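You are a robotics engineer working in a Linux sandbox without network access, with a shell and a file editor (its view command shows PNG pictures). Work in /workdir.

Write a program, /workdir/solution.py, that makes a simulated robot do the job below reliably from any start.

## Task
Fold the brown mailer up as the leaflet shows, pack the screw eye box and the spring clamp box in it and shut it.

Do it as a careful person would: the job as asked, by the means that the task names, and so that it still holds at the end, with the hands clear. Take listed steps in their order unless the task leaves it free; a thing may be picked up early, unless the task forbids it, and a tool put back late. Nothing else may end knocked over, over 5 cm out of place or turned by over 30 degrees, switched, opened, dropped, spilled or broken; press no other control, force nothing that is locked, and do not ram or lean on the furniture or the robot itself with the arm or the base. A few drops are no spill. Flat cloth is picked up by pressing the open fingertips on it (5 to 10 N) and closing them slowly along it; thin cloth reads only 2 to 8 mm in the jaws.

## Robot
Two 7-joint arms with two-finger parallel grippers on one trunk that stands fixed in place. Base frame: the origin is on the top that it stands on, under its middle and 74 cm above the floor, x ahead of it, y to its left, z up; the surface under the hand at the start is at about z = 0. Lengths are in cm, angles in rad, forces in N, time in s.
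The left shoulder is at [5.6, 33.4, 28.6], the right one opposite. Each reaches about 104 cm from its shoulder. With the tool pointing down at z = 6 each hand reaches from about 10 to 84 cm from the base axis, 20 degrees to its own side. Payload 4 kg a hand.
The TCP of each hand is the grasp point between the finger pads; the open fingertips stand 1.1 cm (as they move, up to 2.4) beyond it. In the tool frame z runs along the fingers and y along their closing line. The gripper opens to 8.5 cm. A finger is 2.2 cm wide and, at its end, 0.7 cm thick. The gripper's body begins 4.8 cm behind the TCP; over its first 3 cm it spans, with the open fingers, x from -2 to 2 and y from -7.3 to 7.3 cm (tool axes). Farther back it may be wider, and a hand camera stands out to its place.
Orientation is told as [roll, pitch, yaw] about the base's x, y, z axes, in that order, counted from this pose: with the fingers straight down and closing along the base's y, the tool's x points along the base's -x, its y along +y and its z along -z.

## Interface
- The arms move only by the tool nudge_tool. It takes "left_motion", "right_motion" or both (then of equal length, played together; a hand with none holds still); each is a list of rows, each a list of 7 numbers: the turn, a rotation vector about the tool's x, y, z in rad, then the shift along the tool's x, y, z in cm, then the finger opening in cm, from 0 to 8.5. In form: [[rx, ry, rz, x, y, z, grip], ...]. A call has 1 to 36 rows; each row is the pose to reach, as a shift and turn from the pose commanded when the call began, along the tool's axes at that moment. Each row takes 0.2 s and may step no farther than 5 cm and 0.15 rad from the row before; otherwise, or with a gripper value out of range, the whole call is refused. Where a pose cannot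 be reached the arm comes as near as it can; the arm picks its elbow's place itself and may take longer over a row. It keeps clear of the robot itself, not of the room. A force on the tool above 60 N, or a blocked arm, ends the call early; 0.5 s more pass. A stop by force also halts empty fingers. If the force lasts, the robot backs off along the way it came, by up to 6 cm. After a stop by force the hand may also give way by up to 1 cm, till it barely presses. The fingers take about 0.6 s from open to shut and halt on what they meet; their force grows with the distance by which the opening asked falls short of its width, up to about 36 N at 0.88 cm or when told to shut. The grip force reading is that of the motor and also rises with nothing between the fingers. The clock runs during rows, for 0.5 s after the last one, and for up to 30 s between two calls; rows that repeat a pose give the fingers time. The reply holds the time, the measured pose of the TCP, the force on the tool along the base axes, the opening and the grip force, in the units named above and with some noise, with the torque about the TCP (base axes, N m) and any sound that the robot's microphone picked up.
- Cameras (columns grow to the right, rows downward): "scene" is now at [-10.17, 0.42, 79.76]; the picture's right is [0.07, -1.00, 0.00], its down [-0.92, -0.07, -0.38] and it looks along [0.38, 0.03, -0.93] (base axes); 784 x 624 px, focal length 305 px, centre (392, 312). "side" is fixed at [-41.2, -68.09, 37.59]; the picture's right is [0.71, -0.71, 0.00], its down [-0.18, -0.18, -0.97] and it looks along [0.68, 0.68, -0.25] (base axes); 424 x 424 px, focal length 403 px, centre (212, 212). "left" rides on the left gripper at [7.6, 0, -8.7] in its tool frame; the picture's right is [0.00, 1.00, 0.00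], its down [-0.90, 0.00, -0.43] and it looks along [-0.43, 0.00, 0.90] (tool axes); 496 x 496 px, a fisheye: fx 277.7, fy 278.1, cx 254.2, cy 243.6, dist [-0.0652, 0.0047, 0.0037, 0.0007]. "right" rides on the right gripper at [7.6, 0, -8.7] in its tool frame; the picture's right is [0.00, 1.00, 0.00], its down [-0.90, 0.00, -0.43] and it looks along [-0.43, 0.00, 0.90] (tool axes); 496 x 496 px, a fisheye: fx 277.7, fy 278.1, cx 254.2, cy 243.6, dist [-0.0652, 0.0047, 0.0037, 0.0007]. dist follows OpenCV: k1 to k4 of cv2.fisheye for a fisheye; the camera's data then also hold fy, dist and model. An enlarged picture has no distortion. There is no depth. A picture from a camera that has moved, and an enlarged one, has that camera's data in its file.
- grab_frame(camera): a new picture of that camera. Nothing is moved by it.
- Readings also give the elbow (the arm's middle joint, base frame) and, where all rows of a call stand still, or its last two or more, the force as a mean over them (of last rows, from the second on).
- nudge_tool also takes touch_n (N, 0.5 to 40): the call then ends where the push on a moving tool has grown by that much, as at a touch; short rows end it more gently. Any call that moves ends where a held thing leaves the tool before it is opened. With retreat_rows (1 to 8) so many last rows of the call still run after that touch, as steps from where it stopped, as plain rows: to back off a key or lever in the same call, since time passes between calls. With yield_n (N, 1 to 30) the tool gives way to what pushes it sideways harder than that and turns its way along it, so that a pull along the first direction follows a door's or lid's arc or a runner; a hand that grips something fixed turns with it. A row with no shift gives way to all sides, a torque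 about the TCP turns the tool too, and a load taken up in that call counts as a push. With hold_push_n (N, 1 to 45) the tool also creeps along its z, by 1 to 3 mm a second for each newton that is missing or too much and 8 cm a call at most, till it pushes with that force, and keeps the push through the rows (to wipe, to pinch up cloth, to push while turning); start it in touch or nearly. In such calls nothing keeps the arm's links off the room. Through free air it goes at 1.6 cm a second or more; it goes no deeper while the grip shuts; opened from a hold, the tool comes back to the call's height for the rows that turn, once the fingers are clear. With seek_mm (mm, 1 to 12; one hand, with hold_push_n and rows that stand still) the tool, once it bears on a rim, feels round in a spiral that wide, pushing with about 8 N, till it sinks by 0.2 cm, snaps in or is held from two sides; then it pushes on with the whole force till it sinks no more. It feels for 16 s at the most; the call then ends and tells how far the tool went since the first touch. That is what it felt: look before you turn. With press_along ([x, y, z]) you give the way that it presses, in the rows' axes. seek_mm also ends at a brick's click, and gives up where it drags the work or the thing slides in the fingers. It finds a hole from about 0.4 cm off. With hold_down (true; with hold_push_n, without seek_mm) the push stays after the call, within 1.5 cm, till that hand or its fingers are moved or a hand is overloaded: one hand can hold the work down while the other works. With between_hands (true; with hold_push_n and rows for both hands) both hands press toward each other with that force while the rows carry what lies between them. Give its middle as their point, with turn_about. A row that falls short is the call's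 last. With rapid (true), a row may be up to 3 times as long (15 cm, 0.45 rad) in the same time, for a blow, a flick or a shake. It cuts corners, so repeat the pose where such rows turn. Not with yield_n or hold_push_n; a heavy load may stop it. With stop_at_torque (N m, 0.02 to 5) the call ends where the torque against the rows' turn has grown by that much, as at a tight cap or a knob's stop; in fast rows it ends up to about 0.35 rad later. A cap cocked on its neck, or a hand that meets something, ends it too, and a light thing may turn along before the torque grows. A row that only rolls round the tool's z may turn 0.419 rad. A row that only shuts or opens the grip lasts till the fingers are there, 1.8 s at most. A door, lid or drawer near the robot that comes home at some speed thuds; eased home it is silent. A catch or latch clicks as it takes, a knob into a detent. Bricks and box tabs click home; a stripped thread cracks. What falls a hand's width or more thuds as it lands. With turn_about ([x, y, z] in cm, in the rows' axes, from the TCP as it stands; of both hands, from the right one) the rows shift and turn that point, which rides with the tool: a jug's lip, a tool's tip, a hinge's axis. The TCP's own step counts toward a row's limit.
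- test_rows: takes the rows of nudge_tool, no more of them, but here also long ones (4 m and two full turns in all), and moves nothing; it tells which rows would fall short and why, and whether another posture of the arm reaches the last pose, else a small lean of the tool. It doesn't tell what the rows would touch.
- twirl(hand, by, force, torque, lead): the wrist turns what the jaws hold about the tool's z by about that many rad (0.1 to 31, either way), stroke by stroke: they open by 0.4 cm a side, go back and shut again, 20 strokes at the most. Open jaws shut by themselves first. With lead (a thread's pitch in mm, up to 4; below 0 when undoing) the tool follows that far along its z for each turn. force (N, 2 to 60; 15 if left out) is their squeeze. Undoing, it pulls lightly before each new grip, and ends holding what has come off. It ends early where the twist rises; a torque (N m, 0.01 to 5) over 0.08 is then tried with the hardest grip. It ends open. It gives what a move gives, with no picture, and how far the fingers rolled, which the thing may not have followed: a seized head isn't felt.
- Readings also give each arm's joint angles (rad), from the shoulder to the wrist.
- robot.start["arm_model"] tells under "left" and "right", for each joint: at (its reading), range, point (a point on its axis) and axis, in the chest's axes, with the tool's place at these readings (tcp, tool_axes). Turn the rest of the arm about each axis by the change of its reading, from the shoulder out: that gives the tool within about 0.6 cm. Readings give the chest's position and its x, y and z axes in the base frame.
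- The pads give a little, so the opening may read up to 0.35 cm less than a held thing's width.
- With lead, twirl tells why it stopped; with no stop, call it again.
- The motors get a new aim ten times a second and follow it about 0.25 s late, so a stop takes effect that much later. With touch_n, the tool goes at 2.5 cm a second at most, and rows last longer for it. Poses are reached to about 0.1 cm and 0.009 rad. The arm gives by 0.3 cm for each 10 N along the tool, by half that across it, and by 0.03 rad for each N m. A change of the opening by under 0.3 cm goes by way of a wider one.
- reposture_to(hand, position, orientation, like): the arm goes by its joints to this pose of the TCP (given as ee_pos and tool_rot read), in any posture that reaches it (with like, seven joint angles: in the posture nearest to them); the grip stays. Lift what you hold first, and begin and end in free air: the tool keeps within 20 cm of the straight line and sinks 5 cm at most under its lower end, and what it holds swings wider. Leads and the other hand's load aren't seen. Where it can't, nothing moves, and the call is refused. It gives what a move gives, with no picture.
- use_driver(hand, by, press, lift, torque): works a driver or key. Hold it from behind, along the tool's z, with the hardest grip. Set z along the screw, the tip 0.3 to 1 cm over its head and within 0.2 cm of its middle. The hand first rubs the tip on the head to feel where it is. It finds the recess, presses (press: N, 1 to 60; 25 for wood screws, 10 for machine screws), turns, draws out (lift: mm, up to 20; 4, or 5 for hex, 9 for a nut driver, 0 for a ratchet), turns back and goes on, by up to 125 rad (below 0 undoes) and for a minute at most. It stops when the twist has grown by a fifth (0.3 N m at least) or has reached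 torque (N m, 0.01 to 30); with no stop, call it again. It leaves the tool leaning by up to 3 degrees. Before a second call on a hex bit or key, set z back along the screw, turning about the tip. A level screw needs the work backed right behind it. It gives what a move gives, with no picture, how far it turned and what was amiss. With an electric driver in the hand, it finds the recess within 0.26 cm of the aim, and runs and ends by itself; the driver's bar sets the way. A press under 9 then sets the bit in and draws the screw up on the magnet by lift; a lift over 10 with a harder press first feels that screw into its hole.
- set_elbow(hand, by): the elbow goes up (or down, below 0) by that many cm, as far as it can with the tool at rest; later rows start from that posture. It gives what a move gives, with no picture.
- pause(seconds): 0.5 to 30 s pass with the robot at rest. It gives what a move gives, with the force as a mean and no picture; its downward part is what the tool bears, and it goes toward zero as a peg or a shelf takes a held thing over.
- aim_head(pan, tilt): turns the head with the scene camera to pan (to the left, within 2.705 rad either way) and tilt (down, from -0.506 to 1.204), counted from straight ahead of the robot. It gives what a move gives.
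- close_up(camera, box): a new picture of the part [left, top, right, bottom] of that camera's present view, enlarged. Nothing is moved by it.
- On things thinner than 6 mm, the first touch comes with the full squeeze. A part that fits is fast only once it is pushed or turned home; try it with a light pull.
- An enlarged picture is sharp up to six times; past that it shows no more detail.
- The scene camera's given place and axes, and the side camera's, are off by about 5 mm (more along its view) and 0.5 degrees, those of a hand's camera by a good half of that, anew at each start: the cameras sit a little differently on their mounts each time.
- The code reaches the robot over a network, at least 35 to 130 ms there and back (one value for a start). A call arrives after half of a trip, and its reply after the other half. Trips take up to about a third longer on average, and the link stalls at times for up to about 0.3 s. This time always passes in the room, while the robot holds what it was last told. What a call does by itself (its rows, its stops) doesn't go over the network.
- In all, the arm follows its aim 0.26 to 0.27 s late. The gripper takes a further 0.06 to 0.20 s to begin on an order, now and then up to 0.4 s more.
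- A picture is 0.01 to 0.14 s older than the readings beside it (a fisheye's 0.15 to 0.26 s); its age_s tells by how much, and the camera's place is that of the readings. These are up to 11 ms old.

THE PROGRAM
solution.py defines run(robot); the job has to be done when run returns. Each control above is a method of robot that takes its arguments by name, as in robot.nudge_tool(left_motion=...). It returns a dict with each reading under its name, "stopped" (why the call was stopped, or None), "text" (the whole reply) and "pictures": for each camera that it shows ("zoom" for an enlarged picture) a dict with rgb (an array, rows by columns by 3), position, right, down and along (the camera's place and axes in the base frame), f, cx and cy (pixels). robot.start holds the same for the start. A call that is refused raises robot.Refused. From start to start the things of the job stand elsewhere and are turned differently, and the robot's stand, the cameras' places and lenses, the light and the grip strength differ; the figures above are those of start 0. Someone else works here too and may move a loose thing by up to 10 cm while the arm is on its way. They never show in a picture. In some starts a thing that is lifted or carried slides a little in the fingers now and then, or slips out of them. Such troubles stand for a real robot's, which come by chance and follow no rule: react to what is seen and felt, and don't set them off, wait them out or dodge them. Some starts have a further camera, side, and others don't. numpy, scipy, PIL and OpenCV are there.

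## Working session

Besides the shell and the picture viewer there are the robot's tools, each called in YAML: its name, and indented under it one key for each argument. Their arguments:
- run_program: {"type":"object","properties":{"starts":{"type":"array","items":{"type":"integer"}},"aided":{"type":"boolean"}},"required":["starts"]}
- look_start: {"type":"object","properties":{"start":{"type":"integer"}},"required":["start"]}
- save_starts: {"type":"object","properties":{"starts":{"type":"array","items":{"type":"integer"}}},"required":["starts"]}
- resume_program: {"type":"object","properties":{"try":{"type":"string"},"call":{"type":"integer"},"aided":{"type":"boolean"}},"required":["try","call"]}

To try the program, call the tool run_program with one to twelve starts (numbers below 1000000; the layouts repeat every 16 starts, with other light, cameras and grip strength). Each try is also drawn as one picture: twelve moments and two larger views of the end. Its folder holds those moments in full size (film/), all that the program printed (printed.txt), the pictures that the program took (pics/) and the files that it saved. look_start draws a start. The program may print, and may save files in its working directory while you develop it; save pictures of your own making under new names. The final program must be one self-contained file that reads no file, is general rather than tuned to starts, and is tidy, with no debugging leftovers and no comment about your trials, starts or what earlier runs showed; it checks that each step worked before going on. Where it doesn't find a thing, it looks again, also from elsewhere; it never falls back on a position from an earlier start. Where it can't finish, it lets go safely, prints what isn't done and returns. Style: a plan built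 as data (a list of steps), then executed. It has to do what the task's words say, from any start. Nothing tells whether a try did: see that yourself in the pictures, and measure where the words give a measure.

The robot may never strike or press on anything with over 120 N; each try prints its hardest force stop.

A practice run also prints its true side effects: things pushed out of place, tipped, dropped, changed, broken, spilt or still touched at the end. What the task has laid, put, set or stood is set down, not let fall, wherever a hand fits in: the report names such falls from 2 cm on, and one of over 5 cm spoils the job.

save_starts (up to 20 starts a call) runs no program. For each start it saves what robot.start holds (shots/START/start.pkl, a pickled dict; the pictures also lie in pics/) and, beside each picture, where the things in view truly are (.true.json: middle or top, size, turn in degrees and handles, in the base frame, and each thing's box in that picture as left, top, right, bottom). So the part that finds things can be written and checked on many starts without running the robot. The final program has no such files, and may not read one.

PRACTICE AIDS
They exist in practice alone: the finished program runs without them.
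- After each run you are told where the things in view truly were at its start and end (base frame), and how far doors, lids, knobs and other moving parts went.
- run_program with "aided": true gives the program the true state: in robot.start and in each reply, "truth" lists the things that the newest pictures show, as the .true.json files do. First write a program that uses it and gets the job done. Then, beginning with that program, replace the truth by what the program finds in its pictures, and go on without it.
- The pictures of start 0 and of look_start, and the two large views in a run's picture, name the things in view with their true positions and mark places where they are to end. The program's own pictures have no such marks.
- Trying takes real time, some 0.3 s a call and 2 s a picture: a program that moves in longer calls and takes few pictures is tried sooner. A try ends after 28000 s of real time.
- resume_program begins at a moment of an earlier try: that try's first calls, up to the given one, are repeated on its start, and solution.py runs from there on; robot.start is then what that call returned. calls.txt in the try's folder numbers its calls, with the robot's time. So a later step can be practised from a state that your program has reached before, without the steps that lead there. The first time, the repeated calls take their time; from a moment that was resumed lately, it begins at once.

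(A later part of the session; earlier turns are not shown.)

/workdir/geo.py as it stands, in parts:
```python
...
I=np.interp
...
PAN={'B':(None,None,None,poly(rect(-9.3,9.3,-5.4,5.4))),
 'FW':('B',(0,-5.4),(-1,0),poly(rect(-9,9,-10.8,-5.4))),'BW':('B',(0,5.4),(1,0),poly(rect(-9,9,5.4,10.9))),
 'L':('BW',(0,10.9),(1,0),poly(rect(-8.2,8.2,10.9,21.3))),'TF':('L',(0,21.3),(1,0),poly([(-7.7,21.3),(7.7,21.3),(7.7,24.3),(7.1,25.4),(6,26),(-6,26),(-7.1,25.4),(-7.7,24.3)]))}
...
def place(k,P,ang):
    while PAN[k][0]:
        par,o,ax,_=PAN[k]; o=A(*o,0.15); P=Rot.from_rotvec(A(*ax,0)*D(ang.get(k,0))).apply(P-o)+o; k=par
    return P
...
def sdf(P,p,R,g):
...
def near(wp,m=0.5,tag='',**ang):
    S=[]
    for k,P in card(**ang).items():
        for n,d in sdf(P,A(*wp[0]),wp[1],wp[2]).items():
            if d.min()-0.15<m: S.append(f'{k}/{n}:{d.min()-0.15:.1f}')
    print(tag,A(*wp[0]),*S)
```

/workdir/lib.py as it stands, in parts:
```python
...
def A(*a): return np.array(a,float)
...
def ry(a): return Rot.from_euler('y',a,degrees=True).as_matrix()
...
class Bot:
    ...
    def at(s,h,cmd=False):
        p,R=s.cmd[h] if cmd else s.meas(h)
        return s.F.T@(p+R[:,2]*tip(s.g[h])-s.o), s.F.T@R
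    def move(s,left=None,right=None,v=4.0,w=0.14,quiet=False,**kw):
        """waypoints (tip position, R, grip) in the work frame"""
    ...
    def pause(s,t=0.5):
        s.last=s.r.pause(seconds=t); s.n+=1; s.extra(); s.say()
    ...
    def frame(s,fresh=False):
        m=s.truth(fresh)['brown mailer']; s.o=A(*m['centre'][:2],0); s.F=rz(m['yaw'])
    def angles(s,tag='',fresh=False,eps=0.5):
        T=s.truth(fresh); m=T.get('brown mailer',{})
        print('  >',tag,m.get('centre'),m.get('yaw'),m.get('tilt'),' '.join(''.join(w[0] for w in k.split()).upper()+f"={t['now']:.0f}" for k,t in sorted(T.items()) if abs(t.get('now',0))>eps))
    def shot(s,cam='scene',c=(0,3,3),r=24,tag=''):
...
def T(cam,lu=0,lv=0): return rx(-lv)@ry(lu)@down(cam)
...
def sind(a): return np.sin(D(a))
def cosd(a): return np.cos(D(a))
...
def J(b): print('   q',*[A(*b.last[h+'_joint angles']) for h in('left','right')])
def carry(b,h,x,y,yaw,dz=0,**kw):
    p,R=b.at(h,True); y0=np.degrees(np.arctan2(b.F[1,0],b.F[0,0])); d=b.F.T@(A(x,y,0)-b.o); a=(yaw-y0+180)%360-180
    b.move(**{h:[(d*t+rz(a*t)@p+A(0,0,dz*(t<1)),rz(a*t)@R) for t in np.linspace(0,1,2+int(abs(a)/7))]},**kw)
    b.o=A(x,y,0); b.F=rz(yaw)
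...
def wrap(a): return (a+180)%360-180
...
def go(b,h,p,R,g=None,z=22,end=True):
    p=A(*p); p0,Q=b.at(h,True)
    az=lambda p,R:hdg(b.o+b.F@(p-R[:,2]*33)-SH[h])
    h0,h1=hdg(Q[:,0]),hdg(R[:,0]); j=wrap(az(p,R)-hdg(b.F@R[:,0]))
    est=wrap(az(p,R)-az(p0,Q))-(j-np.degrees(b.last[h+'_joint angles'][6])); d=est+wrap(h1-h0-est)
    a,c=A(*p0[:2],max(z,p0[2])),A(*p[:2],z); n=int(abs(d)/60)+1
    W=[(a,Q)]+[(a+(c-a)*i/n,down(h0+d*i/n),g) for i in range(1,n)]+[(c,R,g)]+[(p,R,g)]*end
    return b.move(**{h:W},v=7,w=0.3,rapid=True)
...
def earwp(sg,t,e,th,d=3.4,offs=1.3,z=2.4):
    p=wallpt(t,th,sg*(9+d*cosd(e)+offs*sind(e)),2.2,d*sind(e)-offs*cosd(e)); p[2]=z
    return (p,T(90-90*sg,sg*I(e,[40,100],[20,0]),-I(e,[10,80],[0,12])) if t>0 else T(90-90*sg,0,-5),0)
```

resume_program:
  try: "029_start2"
  call: 71
  aided: true

```text
start 2: the program ran to its end; ended at 167 s after 24 calls; force stops 0; side effects: parcel front is still touched; picture: runs/030_start2/film.png
truly, at the start (base frame, cm): brown mailer middle [24.8, -12.2, 0.2], turned 114.0 degrees; screw eye box middle [19.1, -37.0, 1.0], turned 74.0 degrees; brown mailer inside top [24.4, -12.4, 0.3], turned 114.0 degrees; spring clamp box middle [21.8, 23.3, 0.9], turned 58.0 degrees; brown mailer front wall middle [32.2, -8.9, 0.2], turned to 0.0 degrees (shut 90.0, open 0.0); brown mailer left inner wall middle [32.2, -28.8, 0.2], turned to 0.0 degrees (shut 90.0, open 0.0); brown mailer left front ear middle [36.7, -19.3, 0.2], turned to -0.0 degrees (shut 90.0, open 0.0); brown mailer right front ear middle [27.4, 1.4, 0.2], turned to -0.0 degrees (shut 90.0, open 0.0); brown mailer left wall top middle [31.0, -26.1, 0.2], turned to 0.0 degrees (shut 90.0, open 0.0); brown mailer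 left outer wall middle [29.7, -23.2, 0.2], turned to -0.0 degrees (shut 90.0, open 0.0)
truly, at the end (base frame, cm): brown mailer middle [35.6, 3.7, 0.2], turned 113.0 degrees; screw eye box middle [19.1, -37.0, 1.0], turned 74.0 degrees; brown mailer inside top [35.3, 3.5, 0.4], turned 113.0 degrees; spring clamp box middle [25.4, 26.6, 0.9], turned 68.0 degrees; brown mailer right front ear middle [36.1, 16.2, 2.9], turned to -0.6 degrees (shut 90.0, open 0.0); brown mailer front wall middle [40.6, 5.8, 3.0], turned to 89.3 degrees (shut 90.0, open 0.0); brown mailer right outer wall middle [30.9, 14.8, 0.2], turned to 0.1 degrees (shut 90.0, open 0.0); brown mailer right wall top middle [29.7, 17.6, 0.2], turned to 0.7 degrees (shut 90.0, open 0.0); brown mailer right inner wall middle [28.5, 20.4, 0.3], turned to 0.8 degrees (shut 90.0, open 0.0); brown mailer right back ear middle [24.8, 11.4, 2.3], turned to 1.0 degrees (shut 90.0, open 0.0); brown mailer back wall middle [29.2, 0.9, 2.4], turned to 55.2 degrees (shut 90.0, open 0.0); brown mailer left lid wing middle [29.1, -10.2, 9.2], turned to 8.8 degrees (shut 90.0, open 0.0); brown mailer right lid wing middle [20.9, 8.5, 9.0], turned to 1.1 degrees (shut 90.0, open 0.0); brown mailer left front ear middle [45.1, -4.6, 2.9], turned to -0.5 degrees (shut 90.0, open 0.0); brown mailer lid middle [25.0, -0.9, 8.9], turned to 0.5 degrees (shut 90.0, open 0.0); brown mailer tuck flap middle [20.9, -2.6, 15.2], turned to -0.0 degrees (shut 90.0, open 0.0)
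truly, parts that move: brown mailer front wall turns from 90 (shut) to 0 (open) degrees: 0 at the start, 0 to 90.2 on the way, 89.3 at the end; brown mailer left inner wall turns from 90 (shut) to 0 (open) degrees: 0 at the start, 0 to 0 on the way, 0 at the end; brown mailer left front ear turns from 90 (shut) to 0 (open) degrees: -0 at the start, -0.5 to -0 on the way, -0.5 at the end; brown mailer right front ear turns from 90 (shut) to 0 (open) degrees: -0 at the start, -0.6 to -0 on the way, -0.6 at the end; brown mailer left wall top turns from 90 (shut) to 0 (open) degrees: 0 at the start, -0.1 to 0 on the way, -0.1 at the end; brown mailer left outer wall turns from 90 (shut) to 0 (open) degrees: -0 at the start, -0 to 0.8 on the way, 0 at the end; brown mailer back wall turns from 90 (shut) to 0 (open) degrees: 59.3 at the start, 55.2 to 69 on the way, 55.2 at the end; brown mailer left lid wing turns from 90 (shut) to 0 (open) degrees: 9.6 at the start, 8.8 to 9.6 on the way, 8.8 at the end
   ! left hand out of reach, approached as far as the arm can: row 2 (row 2: joint 4 at its end (1 is at the shoulder); short by 0.6 cm and 0.07 rad)
   ! left hand out of reach, approached as far as the arm can: row 1 (row 1: joint 4 at its end (1 is at the shoulder); short by 1.6 cm and 0.07 rad)
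   ! left hand out of reach, approached as far as the arm can: row 1 (row 1: joint 4 at its end (1 is at the shoulder); short by 3.7 cm and 0.0 rad)
#3 t=142.3 L [18.08  0.05  2.68] e[0. 0. 0.] F[-0.4 -0.3 -0.6] g6.04
  >  [29.2, -0.2, 0.2] 95.0 0 BW=56 FW=77 LLW=10 RBE=1 RFE=-1 RIW=1 RLW=1 RWT=1
   q [ 0.17  0.5  -0.33  2.53  0.02  0.04 -2.12] [ 0.53  0.23  0.07  1.75 -0.2   1.02 -0.63]
#4 t=145.6 R [-10.58  11.75  14.8 ] e[-0.38  0.02 -0.21] F[-0.   0.6  0. ] g5.89
#5 t=146.6 R [-10.48  11.24   9.37] e[-0.28 -0.11 -0.15] F[0.2 0.6 0.2] g5.89
#6 t=149.0 R [-10.58  -4.16   9.48] e[-0.38 -0.01  0.04] F[-0.3  0.   0.6] g5.89
  >  [35.6, 3.7, 0.2] 116.0 0 LLW=10 L=2 RBE=1 RFE=-1 RIW=1 RLW=1 RWT=1
#8 t=150.2 R [-10.46  -5.67   8.17] e[-0.26 -0.03  0.16] F[0.7 0.2 0.2] g5.89
  >  [36.6, 4.4, 0.2] 120.0 0 BW=69 LLW=10 L=2 RBE=1 RFE=-1 RIW=1 RLW=1 RWT=1
#10 t=157.0 L [18.07  0.02  2.7 ] e[-0.01 -0.02  0.02] F[ 0.5  0.2 -0.9] g6.04 R [-10.45  -5.63   8.09] e[-0.25  0.02  0.08] F[-0.8  0.6 -0.5] g5.89
#11 t=158.0 R [-10.4   -0.37  11.81] e[-0.2   0.12  0.25] F[ 0.4  0.1 -0.3] g5.89
  >  [36.1, 4.2, 0.2] 116.0 0 BW=59 LLW=10 L=1 RBE=1 RFE=-1 RIW=1 RLW=1 RWT=1
#13 t=159.2 R [-10.54   5.37  11.44] e[-0.34  0.13  0.1 ] F[0.1 0.2 0.7] g5.89
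  >  [35.7, 3.7, 0.5] 113.0 3 BW=56 FW=76 LLW=9 L=1 RBE=1 RFE=-1 RIW=1 RLW=1 RWT=1
#15 t=160.4 R [-10.48   6.43  18.81] e[-0.28  0.17  0.1 ] F[0.  0.4 0.2] g5.89
  > rest [35.7, 3.7, 0.2] 113.0 0 BW=56 FW=76 LLW=9 L=1 RBE=1 RFE=-1 RIW=1 RLW=1 RWT=1
#20 t=166.2 L [ 6.34 -5.31  1.45] e[-0.16  0.09 -0.05] F[-0.2 -0.   0.9] g0.29
  >  [35.6, 3.7, 0.2] 113.0 1 BW=55 FW=89 LLW=9 RBE=1 RFE=-1 RIW=1 RLW=1 RWT=1
   q [ 0.22  0.6  -0.29  2.28 -0.16  0.08 -2.26] [ 0.69 -0.14  0.07  2.28  0.05  0.94 -2.13]
```

```bash
cd /workdir && ./last
```

```text
13:53:29
runs/030_start2
95 166.7 s close_up
```

View /workdir/v/sheet.jpg

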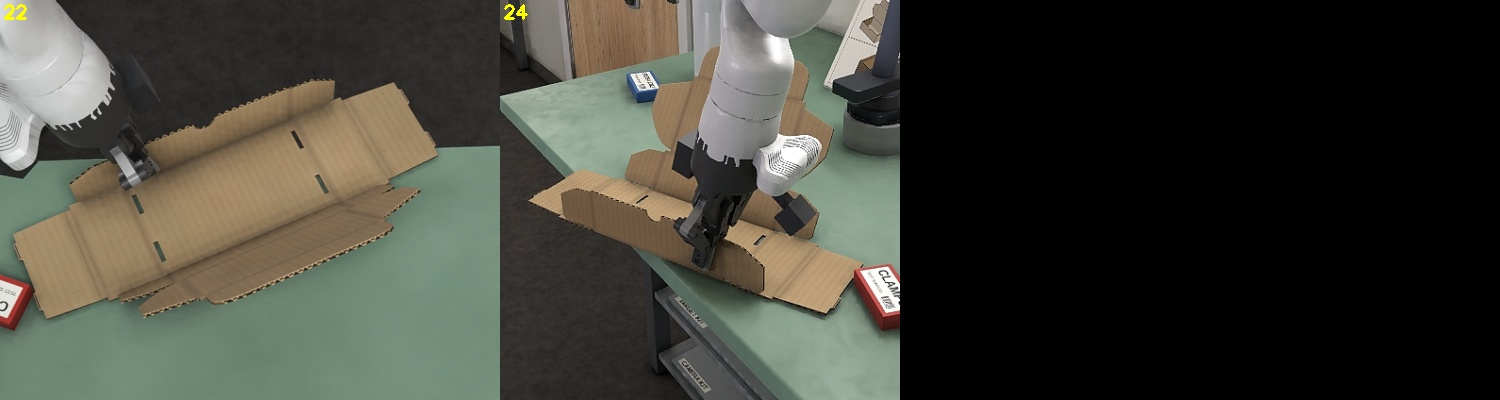

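```bash
cd /workdir
cat > t1.py <<'E'
from geo import *
for e in(-10,20,50,80,110,140,160):
    w=earwp(-1,1,e,56,offs=I(e,[0,60,160],[2.2,1.3,0.6]),z=2.4); near(w,0.6,e,FW=90,BW=56,LBE=e,LLW=10)
for e in(-10,20,50,80,110,140,160):
    near(earwp(-1,-1,e,90),0.6,e,FW=90,BW=56,LFE=e,LBE=90,LLW=10)
E
python3 t1.py
```

```text
-10 [-11.97   8.92   2.4 ] LBE/pad+:0.2 LBE/pad-:-0.4 LBE/fin-:-0.3 LLW/fol+:0.5 LLW/cpl+:0.5 LLW/ink+:-0.2 LLW/ink-:0.6 LLW/palm:0.0
20 [-12.84   7.15   2.4 ] LBE/pad+:0.1 LBE/pad-:-0.4 LBE/fin-:-0.4
50 [-12.3    5.24   2.4 ] LBE/pad+:0.1 LBE/pad-:-0.2 LBE/fin-:-0.2
80 [-10.73   4.02   2.4 ] LBE/pad+:0.0 LBE/fin+:0.4 LBE/fol+:0.3 LBE/ink+:0.3 LBE/pad-:-0.0 LBE/fin-:0.2 LBE/fol-:0.5 LBE/ink-:0.5
110 [-8.73  3.71  2.4 ] LBE/pad+:-0.4 LBE/fin+:-0.3 LBE/fol+:0.3 LBE/ink+:0.3 LBE/pad-:-0.4 LBE/fin-:0.1
140 [-6.87  4.35  2.4 ] LBE/pad+:-0.4 LBE/fin+:-0.4 LBE/pad-:-0.4 LBE/fin-:0.3
160 [-6.01  5.2   2.4 ] LBE/pad+:-0.3 LBE/fin+:-0.2 LBE/pad-:-0.1
-10 [-12.12  -7.27   2.4 ] LFE/pad+:0.3 LFE/fin+:-0.1
20 [-12.64  -5.46   2.4 ] LFE/pad+:0.2 LFE/fin+:-0.2
50 [-12.18  -3.63   2.4 ] LFE/pad+:-0.0 LFE/fin+:-0.2 LFE/pad-:0.3
80 [-10.87  -2.28   2.4 ] LFE/pad+:-0.0 LFE/fin+:0.2 LFE/pad-:0.1 LFE/fin-:0.5
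110 [-9.06 -1.76  2.4 ] LFE/pad+:0.1 LFE/fin+:0.6 LFE/pad-:-0.1 LFE/fin-:-0.1
140 [-7.23 -2.22  2.4 ] LFE/pad+:0.3 LFE/pad-:-0.2 LFE/fin-:-0.4
160 [-6.25 -3.02  2.4 ] LFE/pad-:0.0 LFE/fin-:-0.4
```

```bash
cd /workdir && cat >> geo.py <<'E'
def fit(wp,k,dirn,gap=0,**ang):
    """slide the waypoint along dirn (from far) till the hand touches panel k"""
    P=place(k,PAN[k][3],ang); d=A(*dirn)/np.linalg.norm(dirn); p=A(*wp[0])-1.5*d
    for _ in range(12): p=p+d*(min(x.min() for x in sdf(P,p,wp[1],wp[2]).values())-0.15-gap)
    return (p,wp[1],wp[2])
def ear(sg,t,e,th,**kw):
    k='LR'[sg>0]+'FB'[t>0]+'E'; w=earwp(sg,t,e,th,**kw)
    return fit(w,k,(-sg*sind(e),-t*cosd(e),0),**{k:e,'FW':th,'BW':th})
E
cat > mk <<'E'
#!/bin/bash
(cat lib.py; grep -v '^from lib' geo.py; cat "$@") > solution.py; python3 -m py_compile solution.py
E
cat > e1.py <<'E'
def run(robot):
    b=Bot(robot); b.frame()
    b.move(left=[((17,-2,9),),((15,-6.3,9),T(0),5),((5,-6.3,8),),((5,-6,1.5),),((5,-5.4,1.3),None,2),((5,-5.4,1.3),None,0)]); b.frame()
    carry(b,'left',30,6,90,v=3); b.angles(); b.frame()
    w=ear(-1,1,-12,56); go(b,'right',w[0]+A(-3,0,1),w[1],0,z=20); b.move(right=[w]); J(b)
    for S in((15,40,65,90),(115,140,160)):
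        b.move(right=[ear(-1,1,e,56) for e in S],v=2); b.angles()
    b.pause(2); b.shot()
    w=ear(-1,1,120,56); b.move(right=[ear(-1,1,140,56),w,(w[0]+A(0,-1,6),)]); b.angles('rest')
    w=ear(-1,-1,-12,90); b.move(right=[(w[0]+A(0,0,6),w[1]),w])
    for S in((15,40,65,90),(115,140,160)):
        b.move(right=[ear(-1,-1,e,90) for e in S],v=2); b.angles()
    b.pause(2); b.shot()
    w=ear(-1,-1,120,90); b.move(right=[ear(-1,-1,140,90),w,(w[0]+A(0,0,6),),((-18,-2,12),)]); b.angles('rest',True); b.shot()
E
./mk e1.py
```

```text
(no output)
```

resume_program:
  try: "029_start2"
  call: 71
  aided: true

```text
start 2: the program ran to its end; ended at 171 s after 18 calls; force stops 0; side effects: parcel front is still touched; picture: runs/031_start2/film.png
truly, at the start (base frame, cm): brown mailer middle [24.8, -12.2, 0.2], turned 114.0 degrees; screw eye box middle [19.1, -37.0, 1.0], turned 74.0 degrees; brown mailer inside top [24.4, -12.4, 0.3], turned 114.0 degrees; spring clamp box middle [21.8, 23.3, 0.9], turned 58.0 degrees; brown mailer front wall middle [32.2, -8.9, 0.2], turned to 0.0 degrees (shut 90.0, open 0.0); brown mailer left inner wall middle [32.2, -28.8, 0.2], turned to 0.0 degrees (shut 90.0, open 0.0); brown mailer left front ear middle [36.7, -19.3, 0.2], turned to -0.0 degrees (shut 90.0, open 0.0); brown mailer right front ear middle [27.4, 1.4, 0.2], turned to -0.0 degrees (shut 90.0, open 0.0); brown mailer left wall top middle [31.0, -26.1, 0.2], turned to 0.0 degrees (shut 90.0, open 0.0); brown mailer left outer wall middle [29.7, -23.2, 0.2], turned to -0.0 degrees (shut 90.0, open 0.0)
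truly, at the end (base frame, cm): brown mailer middle [29.9, 6.0, 0.2], turned 90.0 degrees; screw eye box middle [19.1, -37.0, 1.0], turned 74.0 degrees; brown mailer inside top [29.5, 6.0, 0.3], turned 90.0 degrees; spring clamp box middle [25.9, 31.1, 0.9], turned 93.0 degrees; brown mailer front wall middle [35.3, 6.0, 2.9], turned to 90.0 degrees (shut 90.0, open 0.0); brown mailer right front ear middle [35.3, 17.3, 2.8], turned to -0.5 degrees (shut 90.0, open 0.0); brown mailer right outer wall middle [29.9, 18.1, 0.2], turned to 0.1 degrees (shut 90.0, open 0.0); brown mailer right wall top middle [29.9, 21.2, 0.2], turned to 0.7 degrees (shut 90.0, open 0.0); brown mailer back wall middle [22.9, 6.0, 2.4], turned to 54.1 degrees (shut 90.0, open 0.0); brown mailer right back ear middle [23.0, 17.3, 2.3], turned to 1.0 degrees (shut 90.0, open 0.0); brown mailer left front ear middle [32.9, -3.0, 2.8], turned to 89.5 degrees (shut 90.0, open 0.0); brown mailer left inner wall middle [29.9, -12.2, 0.2], turned to -0.0 degrees (shut 90.0, open 0.0); brown mailer right inner wall middle [29.9, 24.2, 0.3], turned to 0.8 degrees (shut 90.0, open 0.0); brown mailer left wall top middle [29.9, -9.2, 0.2], turned to -0.1 degrees (shut 90.0, open 0.0); brown mailer left outer wall middle [29.9, -6.1, 0.2], turned to 0.3 degrees (shut 90.0, open 0.0); brown mailer left back ear middle [23.0, -5.4, 2.3], turned to 0.1 degrees (shut 90.0, open 0.0)
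truly, parts that move: brown mailer front wall turns from 90 (shut) to 0 (open) degrees: 0 at the start, 0 to 90.1 on the way, 90 at the end; brown mailer left inner wall turns from 90 (shut) to 0 (open) degrees: 0 at the start, 0 to 0 on the way, -0 at the end; brown mailer left front ear turns from 90 (shut) to 0 (open) degrees: -0 at the start, -0.5 to 159 on the way, 89.5 at the end; brown mailer right front ear turns from 90 (shut) to 0 (open) degrees: -0 at the start, -0.6 to -0 on the way, -0.5 at the end; brown mailer left wall top turns from 90 (shut) to 0 (open) degrees: 0 at the start, -0.1 to 0 on the way, -0.1 at the end; brown mailer left outer wall turns from 90 (shut) to 0 (open) degrees: -0 at the start, -0 to 0.4 on the way, 0.3 at the end; brown mailer right inner wall turns from 90 (shut) to 0 (open) degrees: 0.8 at the start, 0.8 to 0.8 on the way, 0.8 at the end; brown mailer right wall top turns from 90 (shut) to 0 (open) degrees: 0.7 at the start, 0.7 to 0.7 on the way, 0.7 at the end
#1 t=142.8 L [ 5.03 -5.41  1.35] e[ 0.03 -0.01  0.05] F[0.6 0.1 0.4] g0.27
#2 t=144.1 L [10.24 -7.    1.28] e[ 0.02  0.1  -0.02] F[-0.5  0.8 -0.5] g0.27
  >  [29.9, 5.9, 0.2] 90.0 0 BW=55 FW=90 RBE=1 RFE=-1 RIW=1 RLW=1 RWT=1
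   ! right hand out of reach, approached as far as the arm can: row 9 (row 9: joint 4 at its end (1 is at the shoulder); short by 3.1 cm and 0.0 rad)
#3 t=149.7 R [-14.98   9.73  11.95] e[0. 0. 0.] F[ 0.4  0.3 -0.4] g0.0
   ! right hand out of reach, approached as far as the arm can: row 1 (row 1: joint 4 at its end (1 is at the shoulder); short by 3.0 cm and 0.0 rad)
#4 t=151.0 R [-14.79   9.73  11.58] e[0. 0. 0.] F[-0.4  0.8 -0.3] g0.0
   q [ 0.59  0.6  -0.07  2.12  0.11  0.41 -2.32] [ 0.1   0.14 -0.68  2.53 -0.57  0.31 -1.8 ]
   ! right hand out of reach, approached as far as the arm can: row 2 (row 2: joint 4, 7 at its end (1 is at the shoulder); short by 1.9 cm and 0.0 rad)
#5 t=154.9 R [-14.37   9.37   9.86] e[0. 0. 0.] F[ 1.3  1.3 -0.2] g0.0
  >  [29.9, 6.0, 0.2] 90.0 0 BW=54 FW=90 LLW=10 RBE=1 RFE=-1 RIW=1 RWT=1
#6 t=157.1 R [-6.32  4.38  2.36] e[-0.05 -0.21 -0.04] F[-0.1 -0.5  0. ] g0.0
  >  [29.9, 6.0, 0.2] 90.0 0 BW=54 FW=90 LLW=10 RFE=-1 RWT=1
#7 t=159.8 L [ 4.95 -5.43  1.29] e[ 0.05  0.05 -0.01] F[ 0.6 -0.2  0.2] g0.27 R [-6.36  4.38  2.37] e[-0.09 -0.21 -0.03] F[ 0.2 -0.1  0.1] g0.0
#10 t=161.5 R [-8.76  2.24  8.53] e[ 0.09 -0.16  0.13] F[-0.3 -0.4 -0.7] g0.0
  > rest [29.9, 6.0, 0.2] 90.0 0 BW=54 FW=90 LLW=10 RBE=1 RWT=1
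#11 t=163.3 R [-12.    -7.41   2.67] e[0.02 0.13 0.27] F[ 0.2 -0.2 -0.2] g0.0
#12 t=164.8 R [-10.21  -1.96   2.57] e[0.04 0.04 0.17] F[-0.9 -0.8 -0.1] g0.0
  >  [29.9, 6.1, 0.2] 89.0 0 BW=54 FW=90 LFE=89 LLW=10 RBE=1 RWT=1
#13 t=166.1 R [-6.43 -2.57  2.41] e[-0.02 -0.    0.01] F[-0.2  1.4 -0.5] g0.0
  >  [30.0, 6.0, 0.2] 90.0 0 BW=54 FW=90 LFE=159 RBE=1 RIW=1 RWT=1
#14 t=168.7 L [ 4.95 -5.45  1.27] e[ 0.05  0.03 -0.03] F[ 0.1 -0.7  0.4] g0.34 R [-6.44 -2.6   2.45] e[-0.02 -0.02  0.05] F[-0.4  0.1 -1. ] g0.0
#16 t=171.1 R [-18.17  -2.2   12.12] e[-0.17 -0.2   0.12] F[ 0.1 -0.1 -0.2] g0.0
  > rest [29.9, 6.0, 0.2] 90.0 0 BW=54 FW=90 LFE=90 RBE=1 RIW=1 RWT=1
```

```bash
cd /workdir && ./last
```

```text
13:57:16
runs/031_start2
89 171.3 s close_up
```

View /workdir/v/sheet.jpg

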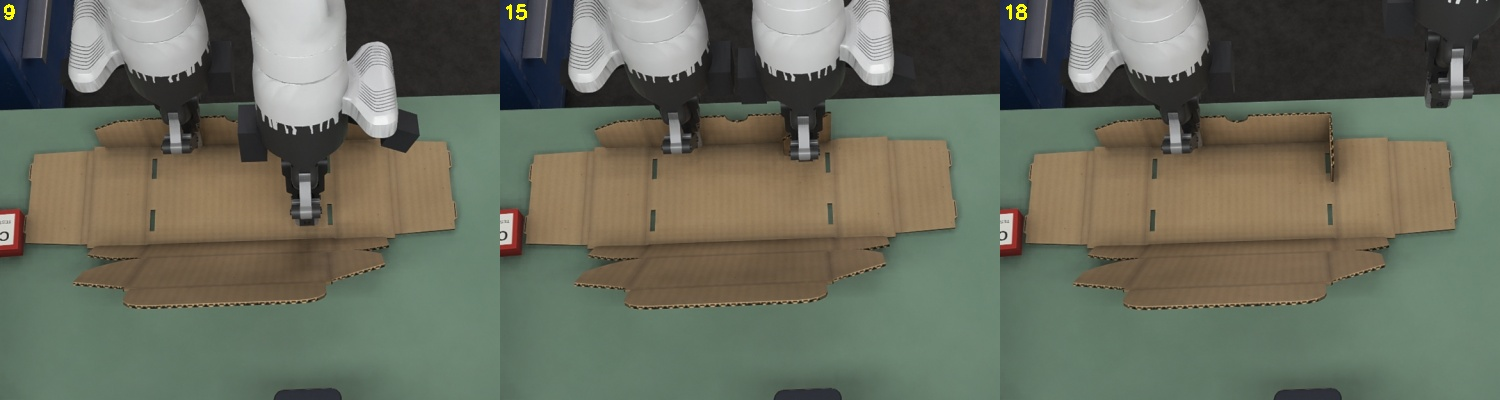

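```bash
cd /workdir
cat > e1.py <<'E'
def run(robot):
    b=Bot(robot); b.frame(True)
    carry(b,'left',31,15,90,v=3); b.angles(); b.frame()
    w=ear(-1,1,-12,55); b.move(right=[(w[0]+A(-2.5,0,5),w[1]),(w[0]+A(-2,0,0),),w]); J(b)
    for S in((15,40,65,90),(115,140,160)):
        b.move(right=[ear(-1,1,e,55) for e in S],v=2); b.angles()
    b.pause(2); b.shot()
    w=ear(-1,1,120,55); b.move(right=[ear(-1,1,140,55),w,(w[0]+A(0,-1,6),),((-15,0,10),)]); b.angles('rest')
    H,RH=b.at('left',True)
    def roll(a): P=A(9.3,0,0); return (P+ry(a)@(H-P),ry(a)@RH,0)
    def W(E,l,dl=2.3,gap=0):
        R=T(-90,-l,-5); return (A(*E)+R[:,2]*dl-ry(-l)@A(2.1+1.25+gap,0,0),R,4.2)
    def E(f): return A(-9.3-11.3*cosd(f)-0.15*sind(f),-0.6,0.15+11.3*sind(f))
    b.move(left=[roll(11)],right=[((-24,-1,12),)]); go(b,'right',*W((-20,-0.6,5.7),25,gap=1.2),z=12); J(b)
    b.move(right=[W((-20,-0.6,5.7),25)]); b.shot()
    b.move(left=[roll(5),roll(0)],right=[W((-19.8,-0.6,5.7),25),W(E(30),25)]); b.angles()
    b.move(right=[W(E(f),I(f,[30,80],[25,0])) for f in(45,60,75,90)],v=2.5); b.angles(fresh=True); b.shot()
E
./mk e1.py
```

```text
(no output)
```

resume_program:
  try: "031_start2"
  call: 87
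  aided: true

```text
start 2: the program ran to its end; ended at 192 s after 17 calls; force stops 0; side effects: parcel front is still touched; picture: runs/032_start2/film.png
truly, at the start (base frame, cm): brown mailer middle [24.8, -12.2, 0.2], turned 114.0 degrees; screw eye box middle [19.1, -37.0, 1.0], turned 74.0 degrees; brown mailer inside top [24.4, -12.4, 0.3], turned 114.0 degrees; spring clamp box middle [21.8, 23.3, 0.9], turned 58.0 degrees; brown mailer front wall middle [32.2, -8.9, 0.2], turned to 0.0 degrees (shut 90.0, open 0.0); brown mailer left inner wall middle [32.2, -28.8, 0.2], turned to 0.0 degrees (shut 90.0, open 0.0); brown mailer left front ear middle [36.7, -19.3, 0.2], turned to -0.0 degrees (shut 90.0, open 0.0); brown mailer right front ear middle [27.4, 1.4, 0.2], turned to -0.0 degrees (shut 90.0, open 0.0); brown mailer left wall top middle [31.0, -26.1, 0.2], turned to 0.0 degrees (shut 90.0, open 0.0); brown mailer left outer wall middle [29.7, -23.2, 0.2], turned to -0.0 degrees (shut 90.0, open 0.0)
truly, at the end (base frame, cm): brown mailer middle [31.1, 15.3, 1.6], turned 90.0 degrees; screw eye box middle [19.1, -37.0, 1.0], turned 74.0 degrees; brown mailer inside top [30.7, 15.3, 1.7], turned 90.0 degrees; spring clamp box middle [25.2, 40.0, 0.9], turned 111.0 degrees; brown mailer front wall middle [36.5, 15.6, 4.3], turned to 90.1 degrees (shut 90.0, open 0.0); brown mailer right front ear middle [36.6, 26.8, 2.9], turned to -0.5 degrees (shut 90.0, open 0.0); brown mailer right outer wall middle [31.2, 27.3, 0.3], turned to 2.7 degrees (shut 90.0, open 0.0); brown mailer left inner wall middle [31.0, -2.8, 3.7], turned to -0.0 degrees (shut 90.0, open 0.0); brown mailer right wall top middle [31.2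, 30.4, 0.2], turned to 3.1 degrees (shut 90.0, open 0.0); brown mailer back wall middle [24.0, 15.6, 3.7], turned to 51.6 degrees (shut 90.0, open 0.0); brown mailer left wall top middle [31.1, 0.2, 3.3], turned to -0.1 degrees (shut 90.0, open 0.0); brown mailer right back ear middle [24.2, 26.8, 2.4], turned to 1.0 degrees (shut 90.0, open 0.0); brown mailer left front ear middle [34.1, 6.6, 5.2], turned to 89.3 degrees (shut 90.0, open 0.0); brown mailer right inner wall middle [31.2, 33.4, 0.2], turned to 0.7 degrees (shut 90.0, open 0.0); brown mailer left outer wall middle [31.1, 3.3, 2.9], turned to 0.3 degrees (shut 90.0, open 0.0); brown mailer left back ear middle [25.9, 6.7, 6.1], turned to 88.4 degrees (shut 90.0, open 0.0)
truly, parts that move: brown mailer front wall turns from 90 (shut) to 0 (open) degrees: 0 at the start, 0 to 90.2 on the way, 90.1 at the end; brown mailer left inner wall turns from 90 (shut) to 0 (open) degrees: 0 at the start, 0 to 0 on the way, -0 at the end; brown mailer left front ear turns from 90 (shut) to 0 (open) degrees: -0 at the start, -0.5 to 159 on the way, 89.3 at the end; brown mailer right front ear turns from 90 (shut) to 0 (open) degrees: -0 at the start, -0.6 to -0 on the way, -0.5 at the end; brown mailer left wall top turns from 90 (shut) to 0 (open) degrees: 0 at the start, -0.1 to 0 on the way, -0.1 at the end; brown mailer left outer wall turns from 90 (shut) to 0 (open) degrees: -0 at the start, -0 to 0.4 on the way, 0.3 at the end; brown mailer right inner wall turns from 90 (shut) to 0 (open) degrees: 0.8 at the start, 0.6 to 0.8 on the way, 0.7 at the end; brown mailer right wall top turns from 90 (shut) to 0 (open) degrees: 0.7 at the start, 0.5 to 3.3 on the way, 3.1 at the end
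#2 t=172.8 L [14.01 -6.64  1.3 ] e[ 0.17 -0.11  0.03] F[-0.6 -0.5  0.7] g0.28
  >  [31.2, 15.1, 0.2] 90.0 0 BW=54 FW=90 LFE=89 RBE=1 RIW=1 RLW=1
#3 t=175.1 R [-11.65  10.02   2.33] e[ 0.01 -0.11 -0.07] F[-2.2  0.9 -0.5] g0.0
   q [ 0.33  0.56 -0.09  2.24  0.14  0.34 -2.09] [ 0.79  0.59 -0.31  2.34  0.1  -0.06 -2.69]
#4 t=177.4 R [-10.1    3.8    2.34] e[ 0.15 -0.08 -0.06] F[-3.8  1.2  0. ] g0.0
  >  [30.9, 15.4, 0.2] 88.0 0 BW=74 FW=90 LBE=85 LFE=89 LLW=66 RBE=1
#5 t=178.7 R [-6.1   4.6   2.36] e[ 0.18 -0.03 -0.04] F[-0.5 -0.7  0.4] g0.0
  >  [31.0, 15.2, 0.2] 89.0 0 BW=52 FW=90 LBE=156 LFE=89 LLW=67
#6 t=181.3 L [ 4.88 -5.32  1.3 ] e[ 0.14 -0.09  0.03] F[0.1 2.  0.5] g0.32 R [-6.09  4.64  2.32] e[ 0.19  0.02 -0.08] F[-0.3 -1.2 -0.2] g0.0
#9 t=183.4 R [-14.76   0.16  10.11] e[0.24 0.16 0.11] F[-1.1  0.4  0.6] g0.0
  > rest [31.1, 15.1, 0.2] 90.0 0 BW=52 FW=90 LBE=88 LFE=89 LLW=60 RBE=1
#10 t=184.7 L [ 5.18 -5.38  2.12] e[ 0.11 -0.15  0.  ] F[-0.9  0.8  1.6] g0.28 R [-23.72  -0.78  12.  ] e[0.28 0.22 0.  ] F[ 0.2  0.  -0.6] g0.0
   ! right hand out of reach, approached as far as the arm can: row 11 (row 11: joint 6, 7 at its end (1 is at the shoulder); short by 0.1 cm and 0.192 rad)
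#11 t=188.7 R [-23.45  -0.54  11.89] e[0. 0. 0.] F[-0.1 -0.4  0. ] g4.21
   q [-0.06  0.57 -0.36  2.28  0.05  0.27 -1.86] [ 1.52  1.5   2.17  2.08 -1.18  2.05 -3.06]
   ! right hand out of reach, approached as far as the arm can: row 1 (row 1: joint 6, 7 at its end (1 is at the shoulder); short by 0.5 cm and 0.122 rad)
#12 t=189.6 R [-23.6   -0.55  11.87] e[0. 0. 0.] F[-0.5 -1.   1.4] g4.21
   ! right hand out of reach, approached as far as the arm can: row 1 (row 1: joint 6, 7 at its end (1 is at the shoulder); short by 0.5 cm and 0.122 rad)
#14 t=190.6 L [ 5.09 -5.34  2.06] e[0. 0. 0.] F[0.3 0.2 1.2] g0.28 R [-23.68  -0.54  11.77] e[0. 0. 0.] F[ 0.6 -0.4  0.2] g4.21
  >  [31.1, 15.3, 1.6] 90.0 6 BW=52 FW=90 LBE=88 LFE=89 RBE=1 RIW=1 ROW=3 RWT=3
   ! right hand out of reach, approached as far as the arm can: row 1 (row 1: joint 6, 7 at its end (1 is at the shoulder); short by 0.4 cm and 0.122 rad)
#15 t=191.4 R [-23.79  -0.54  11.75] e[0. 0. 0.] F[ 0.  -1.1  0.2] g4.21
  >  [31.1, 15.3, 1.6] 90.0 6 BW=52 FW=90 LBE=88 LFE=89 RBE=1 RIW=1 ROW=3 RWT=3
```

```bash
cd /workdir && ./last 3
```

```text
13:59:43
runs/032_start2
102 191.4 s nudge_tool
103 191.5 s grab_frame
104 191.7 s close_up
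```

View /workdir/v/sheet.jpg

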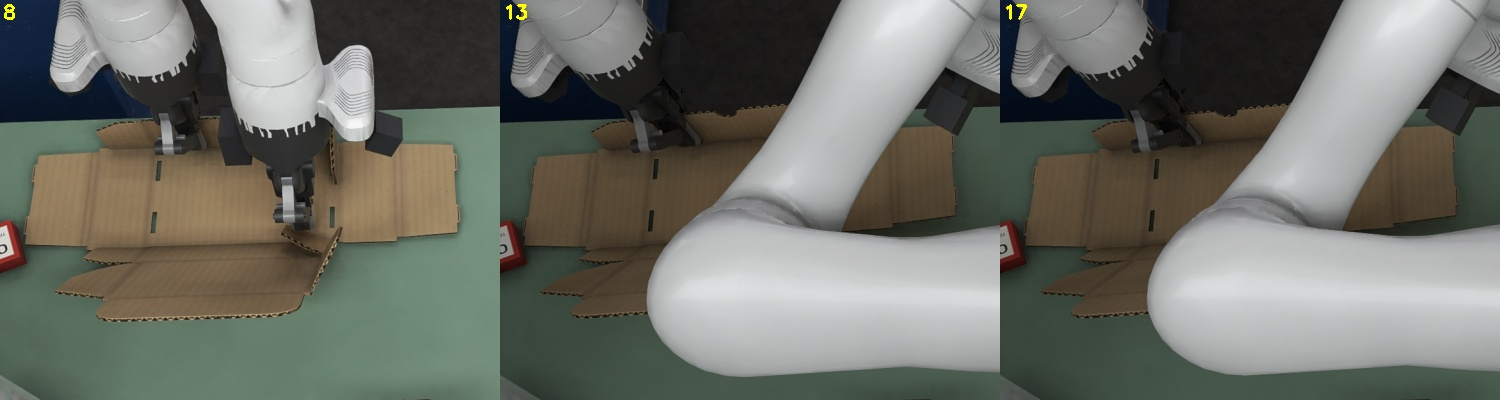

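```bash
cd /workdir && python3 -c "
import pickle,json
s=pickle.load(open('shots/2/start.pkl','rb'))
print(json.dumps(s['arm_model'])); print([k for k in s])
"
```

```text
{"left": {"at": [0.56496, 0.75276, -0.18082, 0.70686, 0.12392, 1.68896, 2.45847], "range": [[-3.05433, 3.05433], [-2.19911, 2.19911], [-3.05433, 3.05433], [0.03491, 2.53073], [-3.05433, 3.05433], [-2.04204, 2.04204], [-3.05433, 3.05433]], "point": [[6.0, 33.0, -12.83], [6.29, 33.45, 0.0], [18.78, 26.29, 15.36], [30.52, 18.11, 30.79], [46.16, 4.56, 33.33], [54.31, -2.09, 34.59], [54.3, -2.11, 17.84]], "axis": [[0.0, 0.0, -1.0], [0.5354, 0.8446, 0.0], [0.5774, -0.366, 0.7299], [0.6376, 0.7605, -0.123], [0.7703, -0.6267, 0.1182], [0.6311, 0.7757, -0.0002], [0.0002, -0.0004, -1.0]], "slides": [false, false, false, false, false, false, false], "tcp": [54.31, -2.12, 3.64], "tool_axes": [[-1.0, -0.0001, -0.0002], [-0.0001, 1.0, -0.0004], [0.0002, -0.0004, -1.0]]}, "right": {"at": [0.10804, 0.59498, 0.81891, 1.34286, -0.42987, 1.38317, -2.43962], "range": [[-3.05433, 3.05433], [-2.19911, 2.19911], [-3.05433, 3.05433], [0.03491, 2.53073], [-3.05433, 3.05433], [-2.04204, 2.04204], [-3.05433, 3.05433]], "point": [[6.0, -33.0, -12.83], [6.06, -33.53, 0.0], [17.85, -32.9, 17.43], [29.91, -31.15, 34.59], [45.89, -43.9, 30.46], [53.85, -50.6, 28.49], [53.87, -50.59, 11.74]], "axis": [[0.0, 0.0, 1.0], [-0.1079, 0.9942, 0.0], [-0.5572, -0.0605, -0.8282], [0.5277, 0.7442, -0.4094], [-0.7505, 0.6343, 0.1857], [0.6456, 0.7637, 0.0002], [-0.0007, 0.0004, 1.0]], "slides": [false, false, false, false, false, false, false], "tcp": [53.88, -50.6, -2.46], "tool_axes": [[-1.0, -0.0002, -0.0007], [-0.0002, 1.0, -0.0004], [0.0007, -0.0004, -1.0]]}}
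['stopped', 'text', 'clock', 'left_ee_pos', 'left_tool_rot', 'left_ft_force', 'left_torque', 'left_grip_width', 'left_gripper_force', 'left_joint angles', 'left_elbow', 'right_ee_pos', 'right_tool_rot', 'right_ft_force', 'right_torque', 'right_grip_width', 'right_gripper_force', 'right_joint angles', 'right_elbow', 'chest position', 'chest axes', 'head pan, tilt', 'pictures', 'arm_model']
```

```bash
cd /workdir
python3 - <<'E'
s=open('lib.py').read()
s=s.replace("np.degrees(b.last[h+'_joint angles'][6]))","np.degrees(b.last[h+'_joint angles'][6])*(1 if h=='left' else -1))")
open('lib.py','w').write(s)
s=open('e1.py').read().split('\n')
s=s[:2]+s[8:]
open('e1.py','w').write('\n'.join(s).replace('P=A(9.3,0,0)','P=A(20.6,0,0)').replace('roll(11)','roll(8.5)'))
E
./mk e1.py; head -5 e1.py
```

```text
def run(robot):
    b=Bot(robot); b.frame(True)
    H,RH=b.at('left',True)
    def roll(a): P=A(20.6,0,0); return (P+ry(a)@(H-P),ry(a)@RH,0)
    def W(E,l,dl=2.3,gap=0):
```

resume_program:
  try: "032_start2"
  call: 96
  aided: true

```text
start 2: the program ran to its end; ended at 192 s after 10 calls; force stops 0; side effects: parcel front is still touched; parcel left inner is still touched; picture: runs/033_start2/film.png
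truly, at the start (base frame, cm): brown mailer middle [24.8, -12.2, 0.2], turned 114.0 degrees; screw eye box middle [19.1, -37.0, 1.0], turned 74.0 degrees; brown mailer inside top [24.4, -12.4, 0.3], turned 114.0 degrees; spring clamp box middle [21.8, 23.3, 0.9], turned 58.0 degrees; brown mailer front wall middle [32.2, -8.9, 0.2], turned to 0.0 degrees (shut 90.0, open 0.0); brown mailer left inner wall middle [32.2, -28.8, 0.2], turned to 0.0 degrees (shut 90.0, open 0.0); brown mailer left front ear middle [36.7, -19.3, 0.2], turned to -0.0 degrees (shut 90.0, open 0.0); brown mailer right front ear middle [27.4, 1.4, 0.2], turned to -0.0 degrees (shut 90.0, open 0.0); brown mailer left wall top middle [31.0, -26.1, 0.2], turned to 0.0 degrees (shut 90.0, open 0.0); brown mailer left outer wall middle [29.7, -23.2, 0.2], turned to -0.0 degrees (shut 90.0, open 0.0)
truly, at the end (base frame, cm): brown mailer middle [31.2, 15.1, 0.2], turned 89.0 degrees; screw eye box middle [19.1, -37.0, 1.0], turned 74.0 degrees; brown mailer inside top [30.8, 15.1, 0.3], turned 89.0 degrees; spring clamp box middle [25.2, 40.0, 0.9], turned 111.0 degrees; brown mailer left inner wall middle [31.1, 5.8, 9.0], turned to 5.5 degrees (shut 90.0, open 0.0); brown mailer front wall middle [36.6, 15.0, 2.9], turned to 90.3 degrees (shut 90.0, open 0.0); brown mailer left wall top middle [31.1, 5.4, 6.0], turned to 6.3 degrees (shut 90.0, open 0.0); brown mailer right front ear middle [36.7, 26.4, 2.8], turned to -0.5 degrees (shut 90.0, open 0.0); brown mailer left outer wall middle [31.1, 5.5, 2.9], turned to 86.0 degrees (shut 90.0, open 0.0); brown mailer left front ear middle [34.1, 6.0, 2.8], turned to 89.3 degrees (shut 90.0, open 0.0); brown mailer right outer wall middle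 [31.3, 27.2, 0.2], turned to 0.9 degrees (shut 90.0, open 0.0); brown mailer left back ear middle [26.0, 6.1, 3.7], turned to 88.3 degrees (shut 90.0, open 0.0); brown mailer left lid wing middle [20.4, 6.0, 9.8], turned to 60.4 degrees (shut 90.0, open 0.0); brown mailer right wall top middle [31.4, 30.3, 0.3], turned to 1.3 degrees (shut 90.0, open 0.0); brown mailer back wall middle [24.1, 15.1, 2.3], turned to 51.9 degrees (shut 90.0, open 0.0); brown mailer right back ear middle [24.3, 26.5, 2.2], turned to 1.0 degrees (shut 90.0, open 0.0)
truly, parts that move: brown mailer front wall turns from 90 (shut) to 0 (open) degrees: 0 at the start, 0 to 90.3 on the way, 90.3 at the end; brown mailer left inner wall turns from 90 (shut) to 0 (open) degrees: 0 at the start, -1.1 to 9.1 on the way, 5.5 at the end; brown mailer left front ear turns from 90 (shut) to 0 (open) degrees: -0 at the start, -0 to 89.5 on the way, 89.3 at the end; brown mailer right front ear turns from 90 (shut) to 0 (open) degrees: -0 at the start, -0.5 to -0 on the way, -0.5 at the end; brown mailer left wall top turns from 90 (shut) to 0 (open) degrees: 0 at the start, -1 to 10.1 on the way, 6.3 at the end; brown mailer left outer wall turns from 90 (shut) to 0 (open) degrees: -0 at the start, -0.3 to 86 on the way, 86 at the end; brown mailer right outer wall turns from 90 (shut) to 0 (open) degrees: 0.1 at the start, 0.1 to 2.6 on the way, 0.9 at the end; brown mailer right wall top turns from 90 (shut) to 0 (open) degrees: 0.7 at the start, 0.5 to 3 on the way, 1.3 at the end
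#2 t=184.8 L [ 5.21 -5.43  3.48] e[-0.02  0.02 -0.12] F[ 0.9 -0.1  0.5] g0.28 R [-23.91  -1.03  11.98] e[ 0.09 -0.03 -0.02] F[-0.3 -0.7 -0.4] g0.0
#3 t=187.6 R [-23.21  -0.64   1.54] e[-0.06 -0.22 -0.16] F[-0.1  0.7 -0.6] g4.23
   q [ 0.02  0.52 -0.31  2.26  0.05  0.34 -1.89] [-0.28  0.9  -0.93  2.31  1.22  0.26 -1.59]
#4 t=188.5 R [-22.47  -0.48   2.06] e[-0.4  -0.06 -0.15] F[-5.   0.2 -0.4] g4.15
#7 t=189.8 L [ 4.83 -5.47  1.23] e[-0.04 -0.02 -0.06] F[1.2 0.7 0.9] g0.32 R [-21.38  -0.41   2.19] e[-0.16  0.01 -0.12] F[-1.7 -0.9 -0.2] g4.18
  >  [31.1, 15.2, 0.2] 89.0 0 BW=52 FW=90 LBE=88 LFE=89 LIW=9 LOW=20 LWT=10 RBE=1 RIW=1 ROW=1 RWT=1
#8 t=192.0 R [-12.8   -0.33   9.01] e[ 0.    0.07 -0.15] F[-0.5 -0.8  0.2] g4.18
  >  [31.2, 15.1, 0.2] 89.0 0 BW=52 FW=90 LBE=88 LFE=89 LIW=6 LLW=60 LOW=86 LWT=6 RBE=1 ROW=1 RWT=1
```

```bash
cd /workdir && ./last 3
```

```text
14:01:19
runs/033_start2
104 192.0 s nudge_tool
105 192.2 s grab_frame
106 192.3 s close_up
```

View /workdir/v/sheet.jpg

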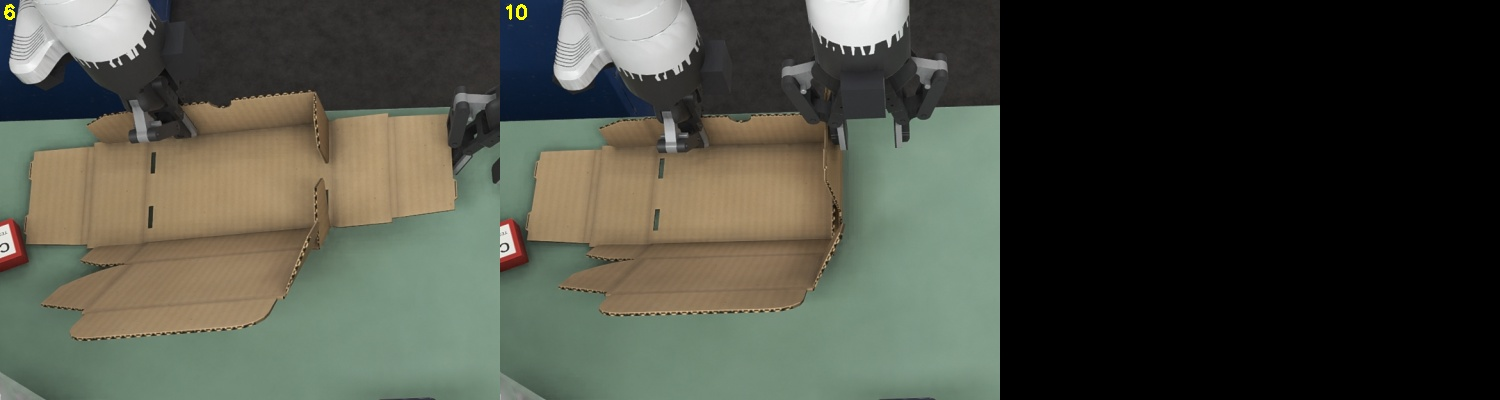

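```bash
cd /workdir
cat > e1.py <<'E'
def run(robot):
    b=Bot(robot); b.frame(True); R=T(-90,0,-5)
    for q,z,g in((-8.3,9.2,4.2),(-6.6,8.2,4.2),(-5.5,6.4,4.6),(-5.2,4.6,4.9),(-5.2,3.2,4.6),(-5.7,2.3,3.8),(-7,2.2,2.5),(-8,2.2,1.5),(-8.95,2.2,0)):
        b.move(right=[((q-g/2,-0.6,z),R,g)]*2,v=2); b.angles(fresh=z>8)
        if z in(6.4,3.2) or g==0: b.shot(r=16)
    b.move(right=[((-8.7,-0.6,2.2),R,3),((-8.7,-0.6,9),),((-16,0,12),)]); b.angles('rest',True); b.shot(r=16); b.shot('right')
E
./mk e1.py
```

```text
(no output)
```

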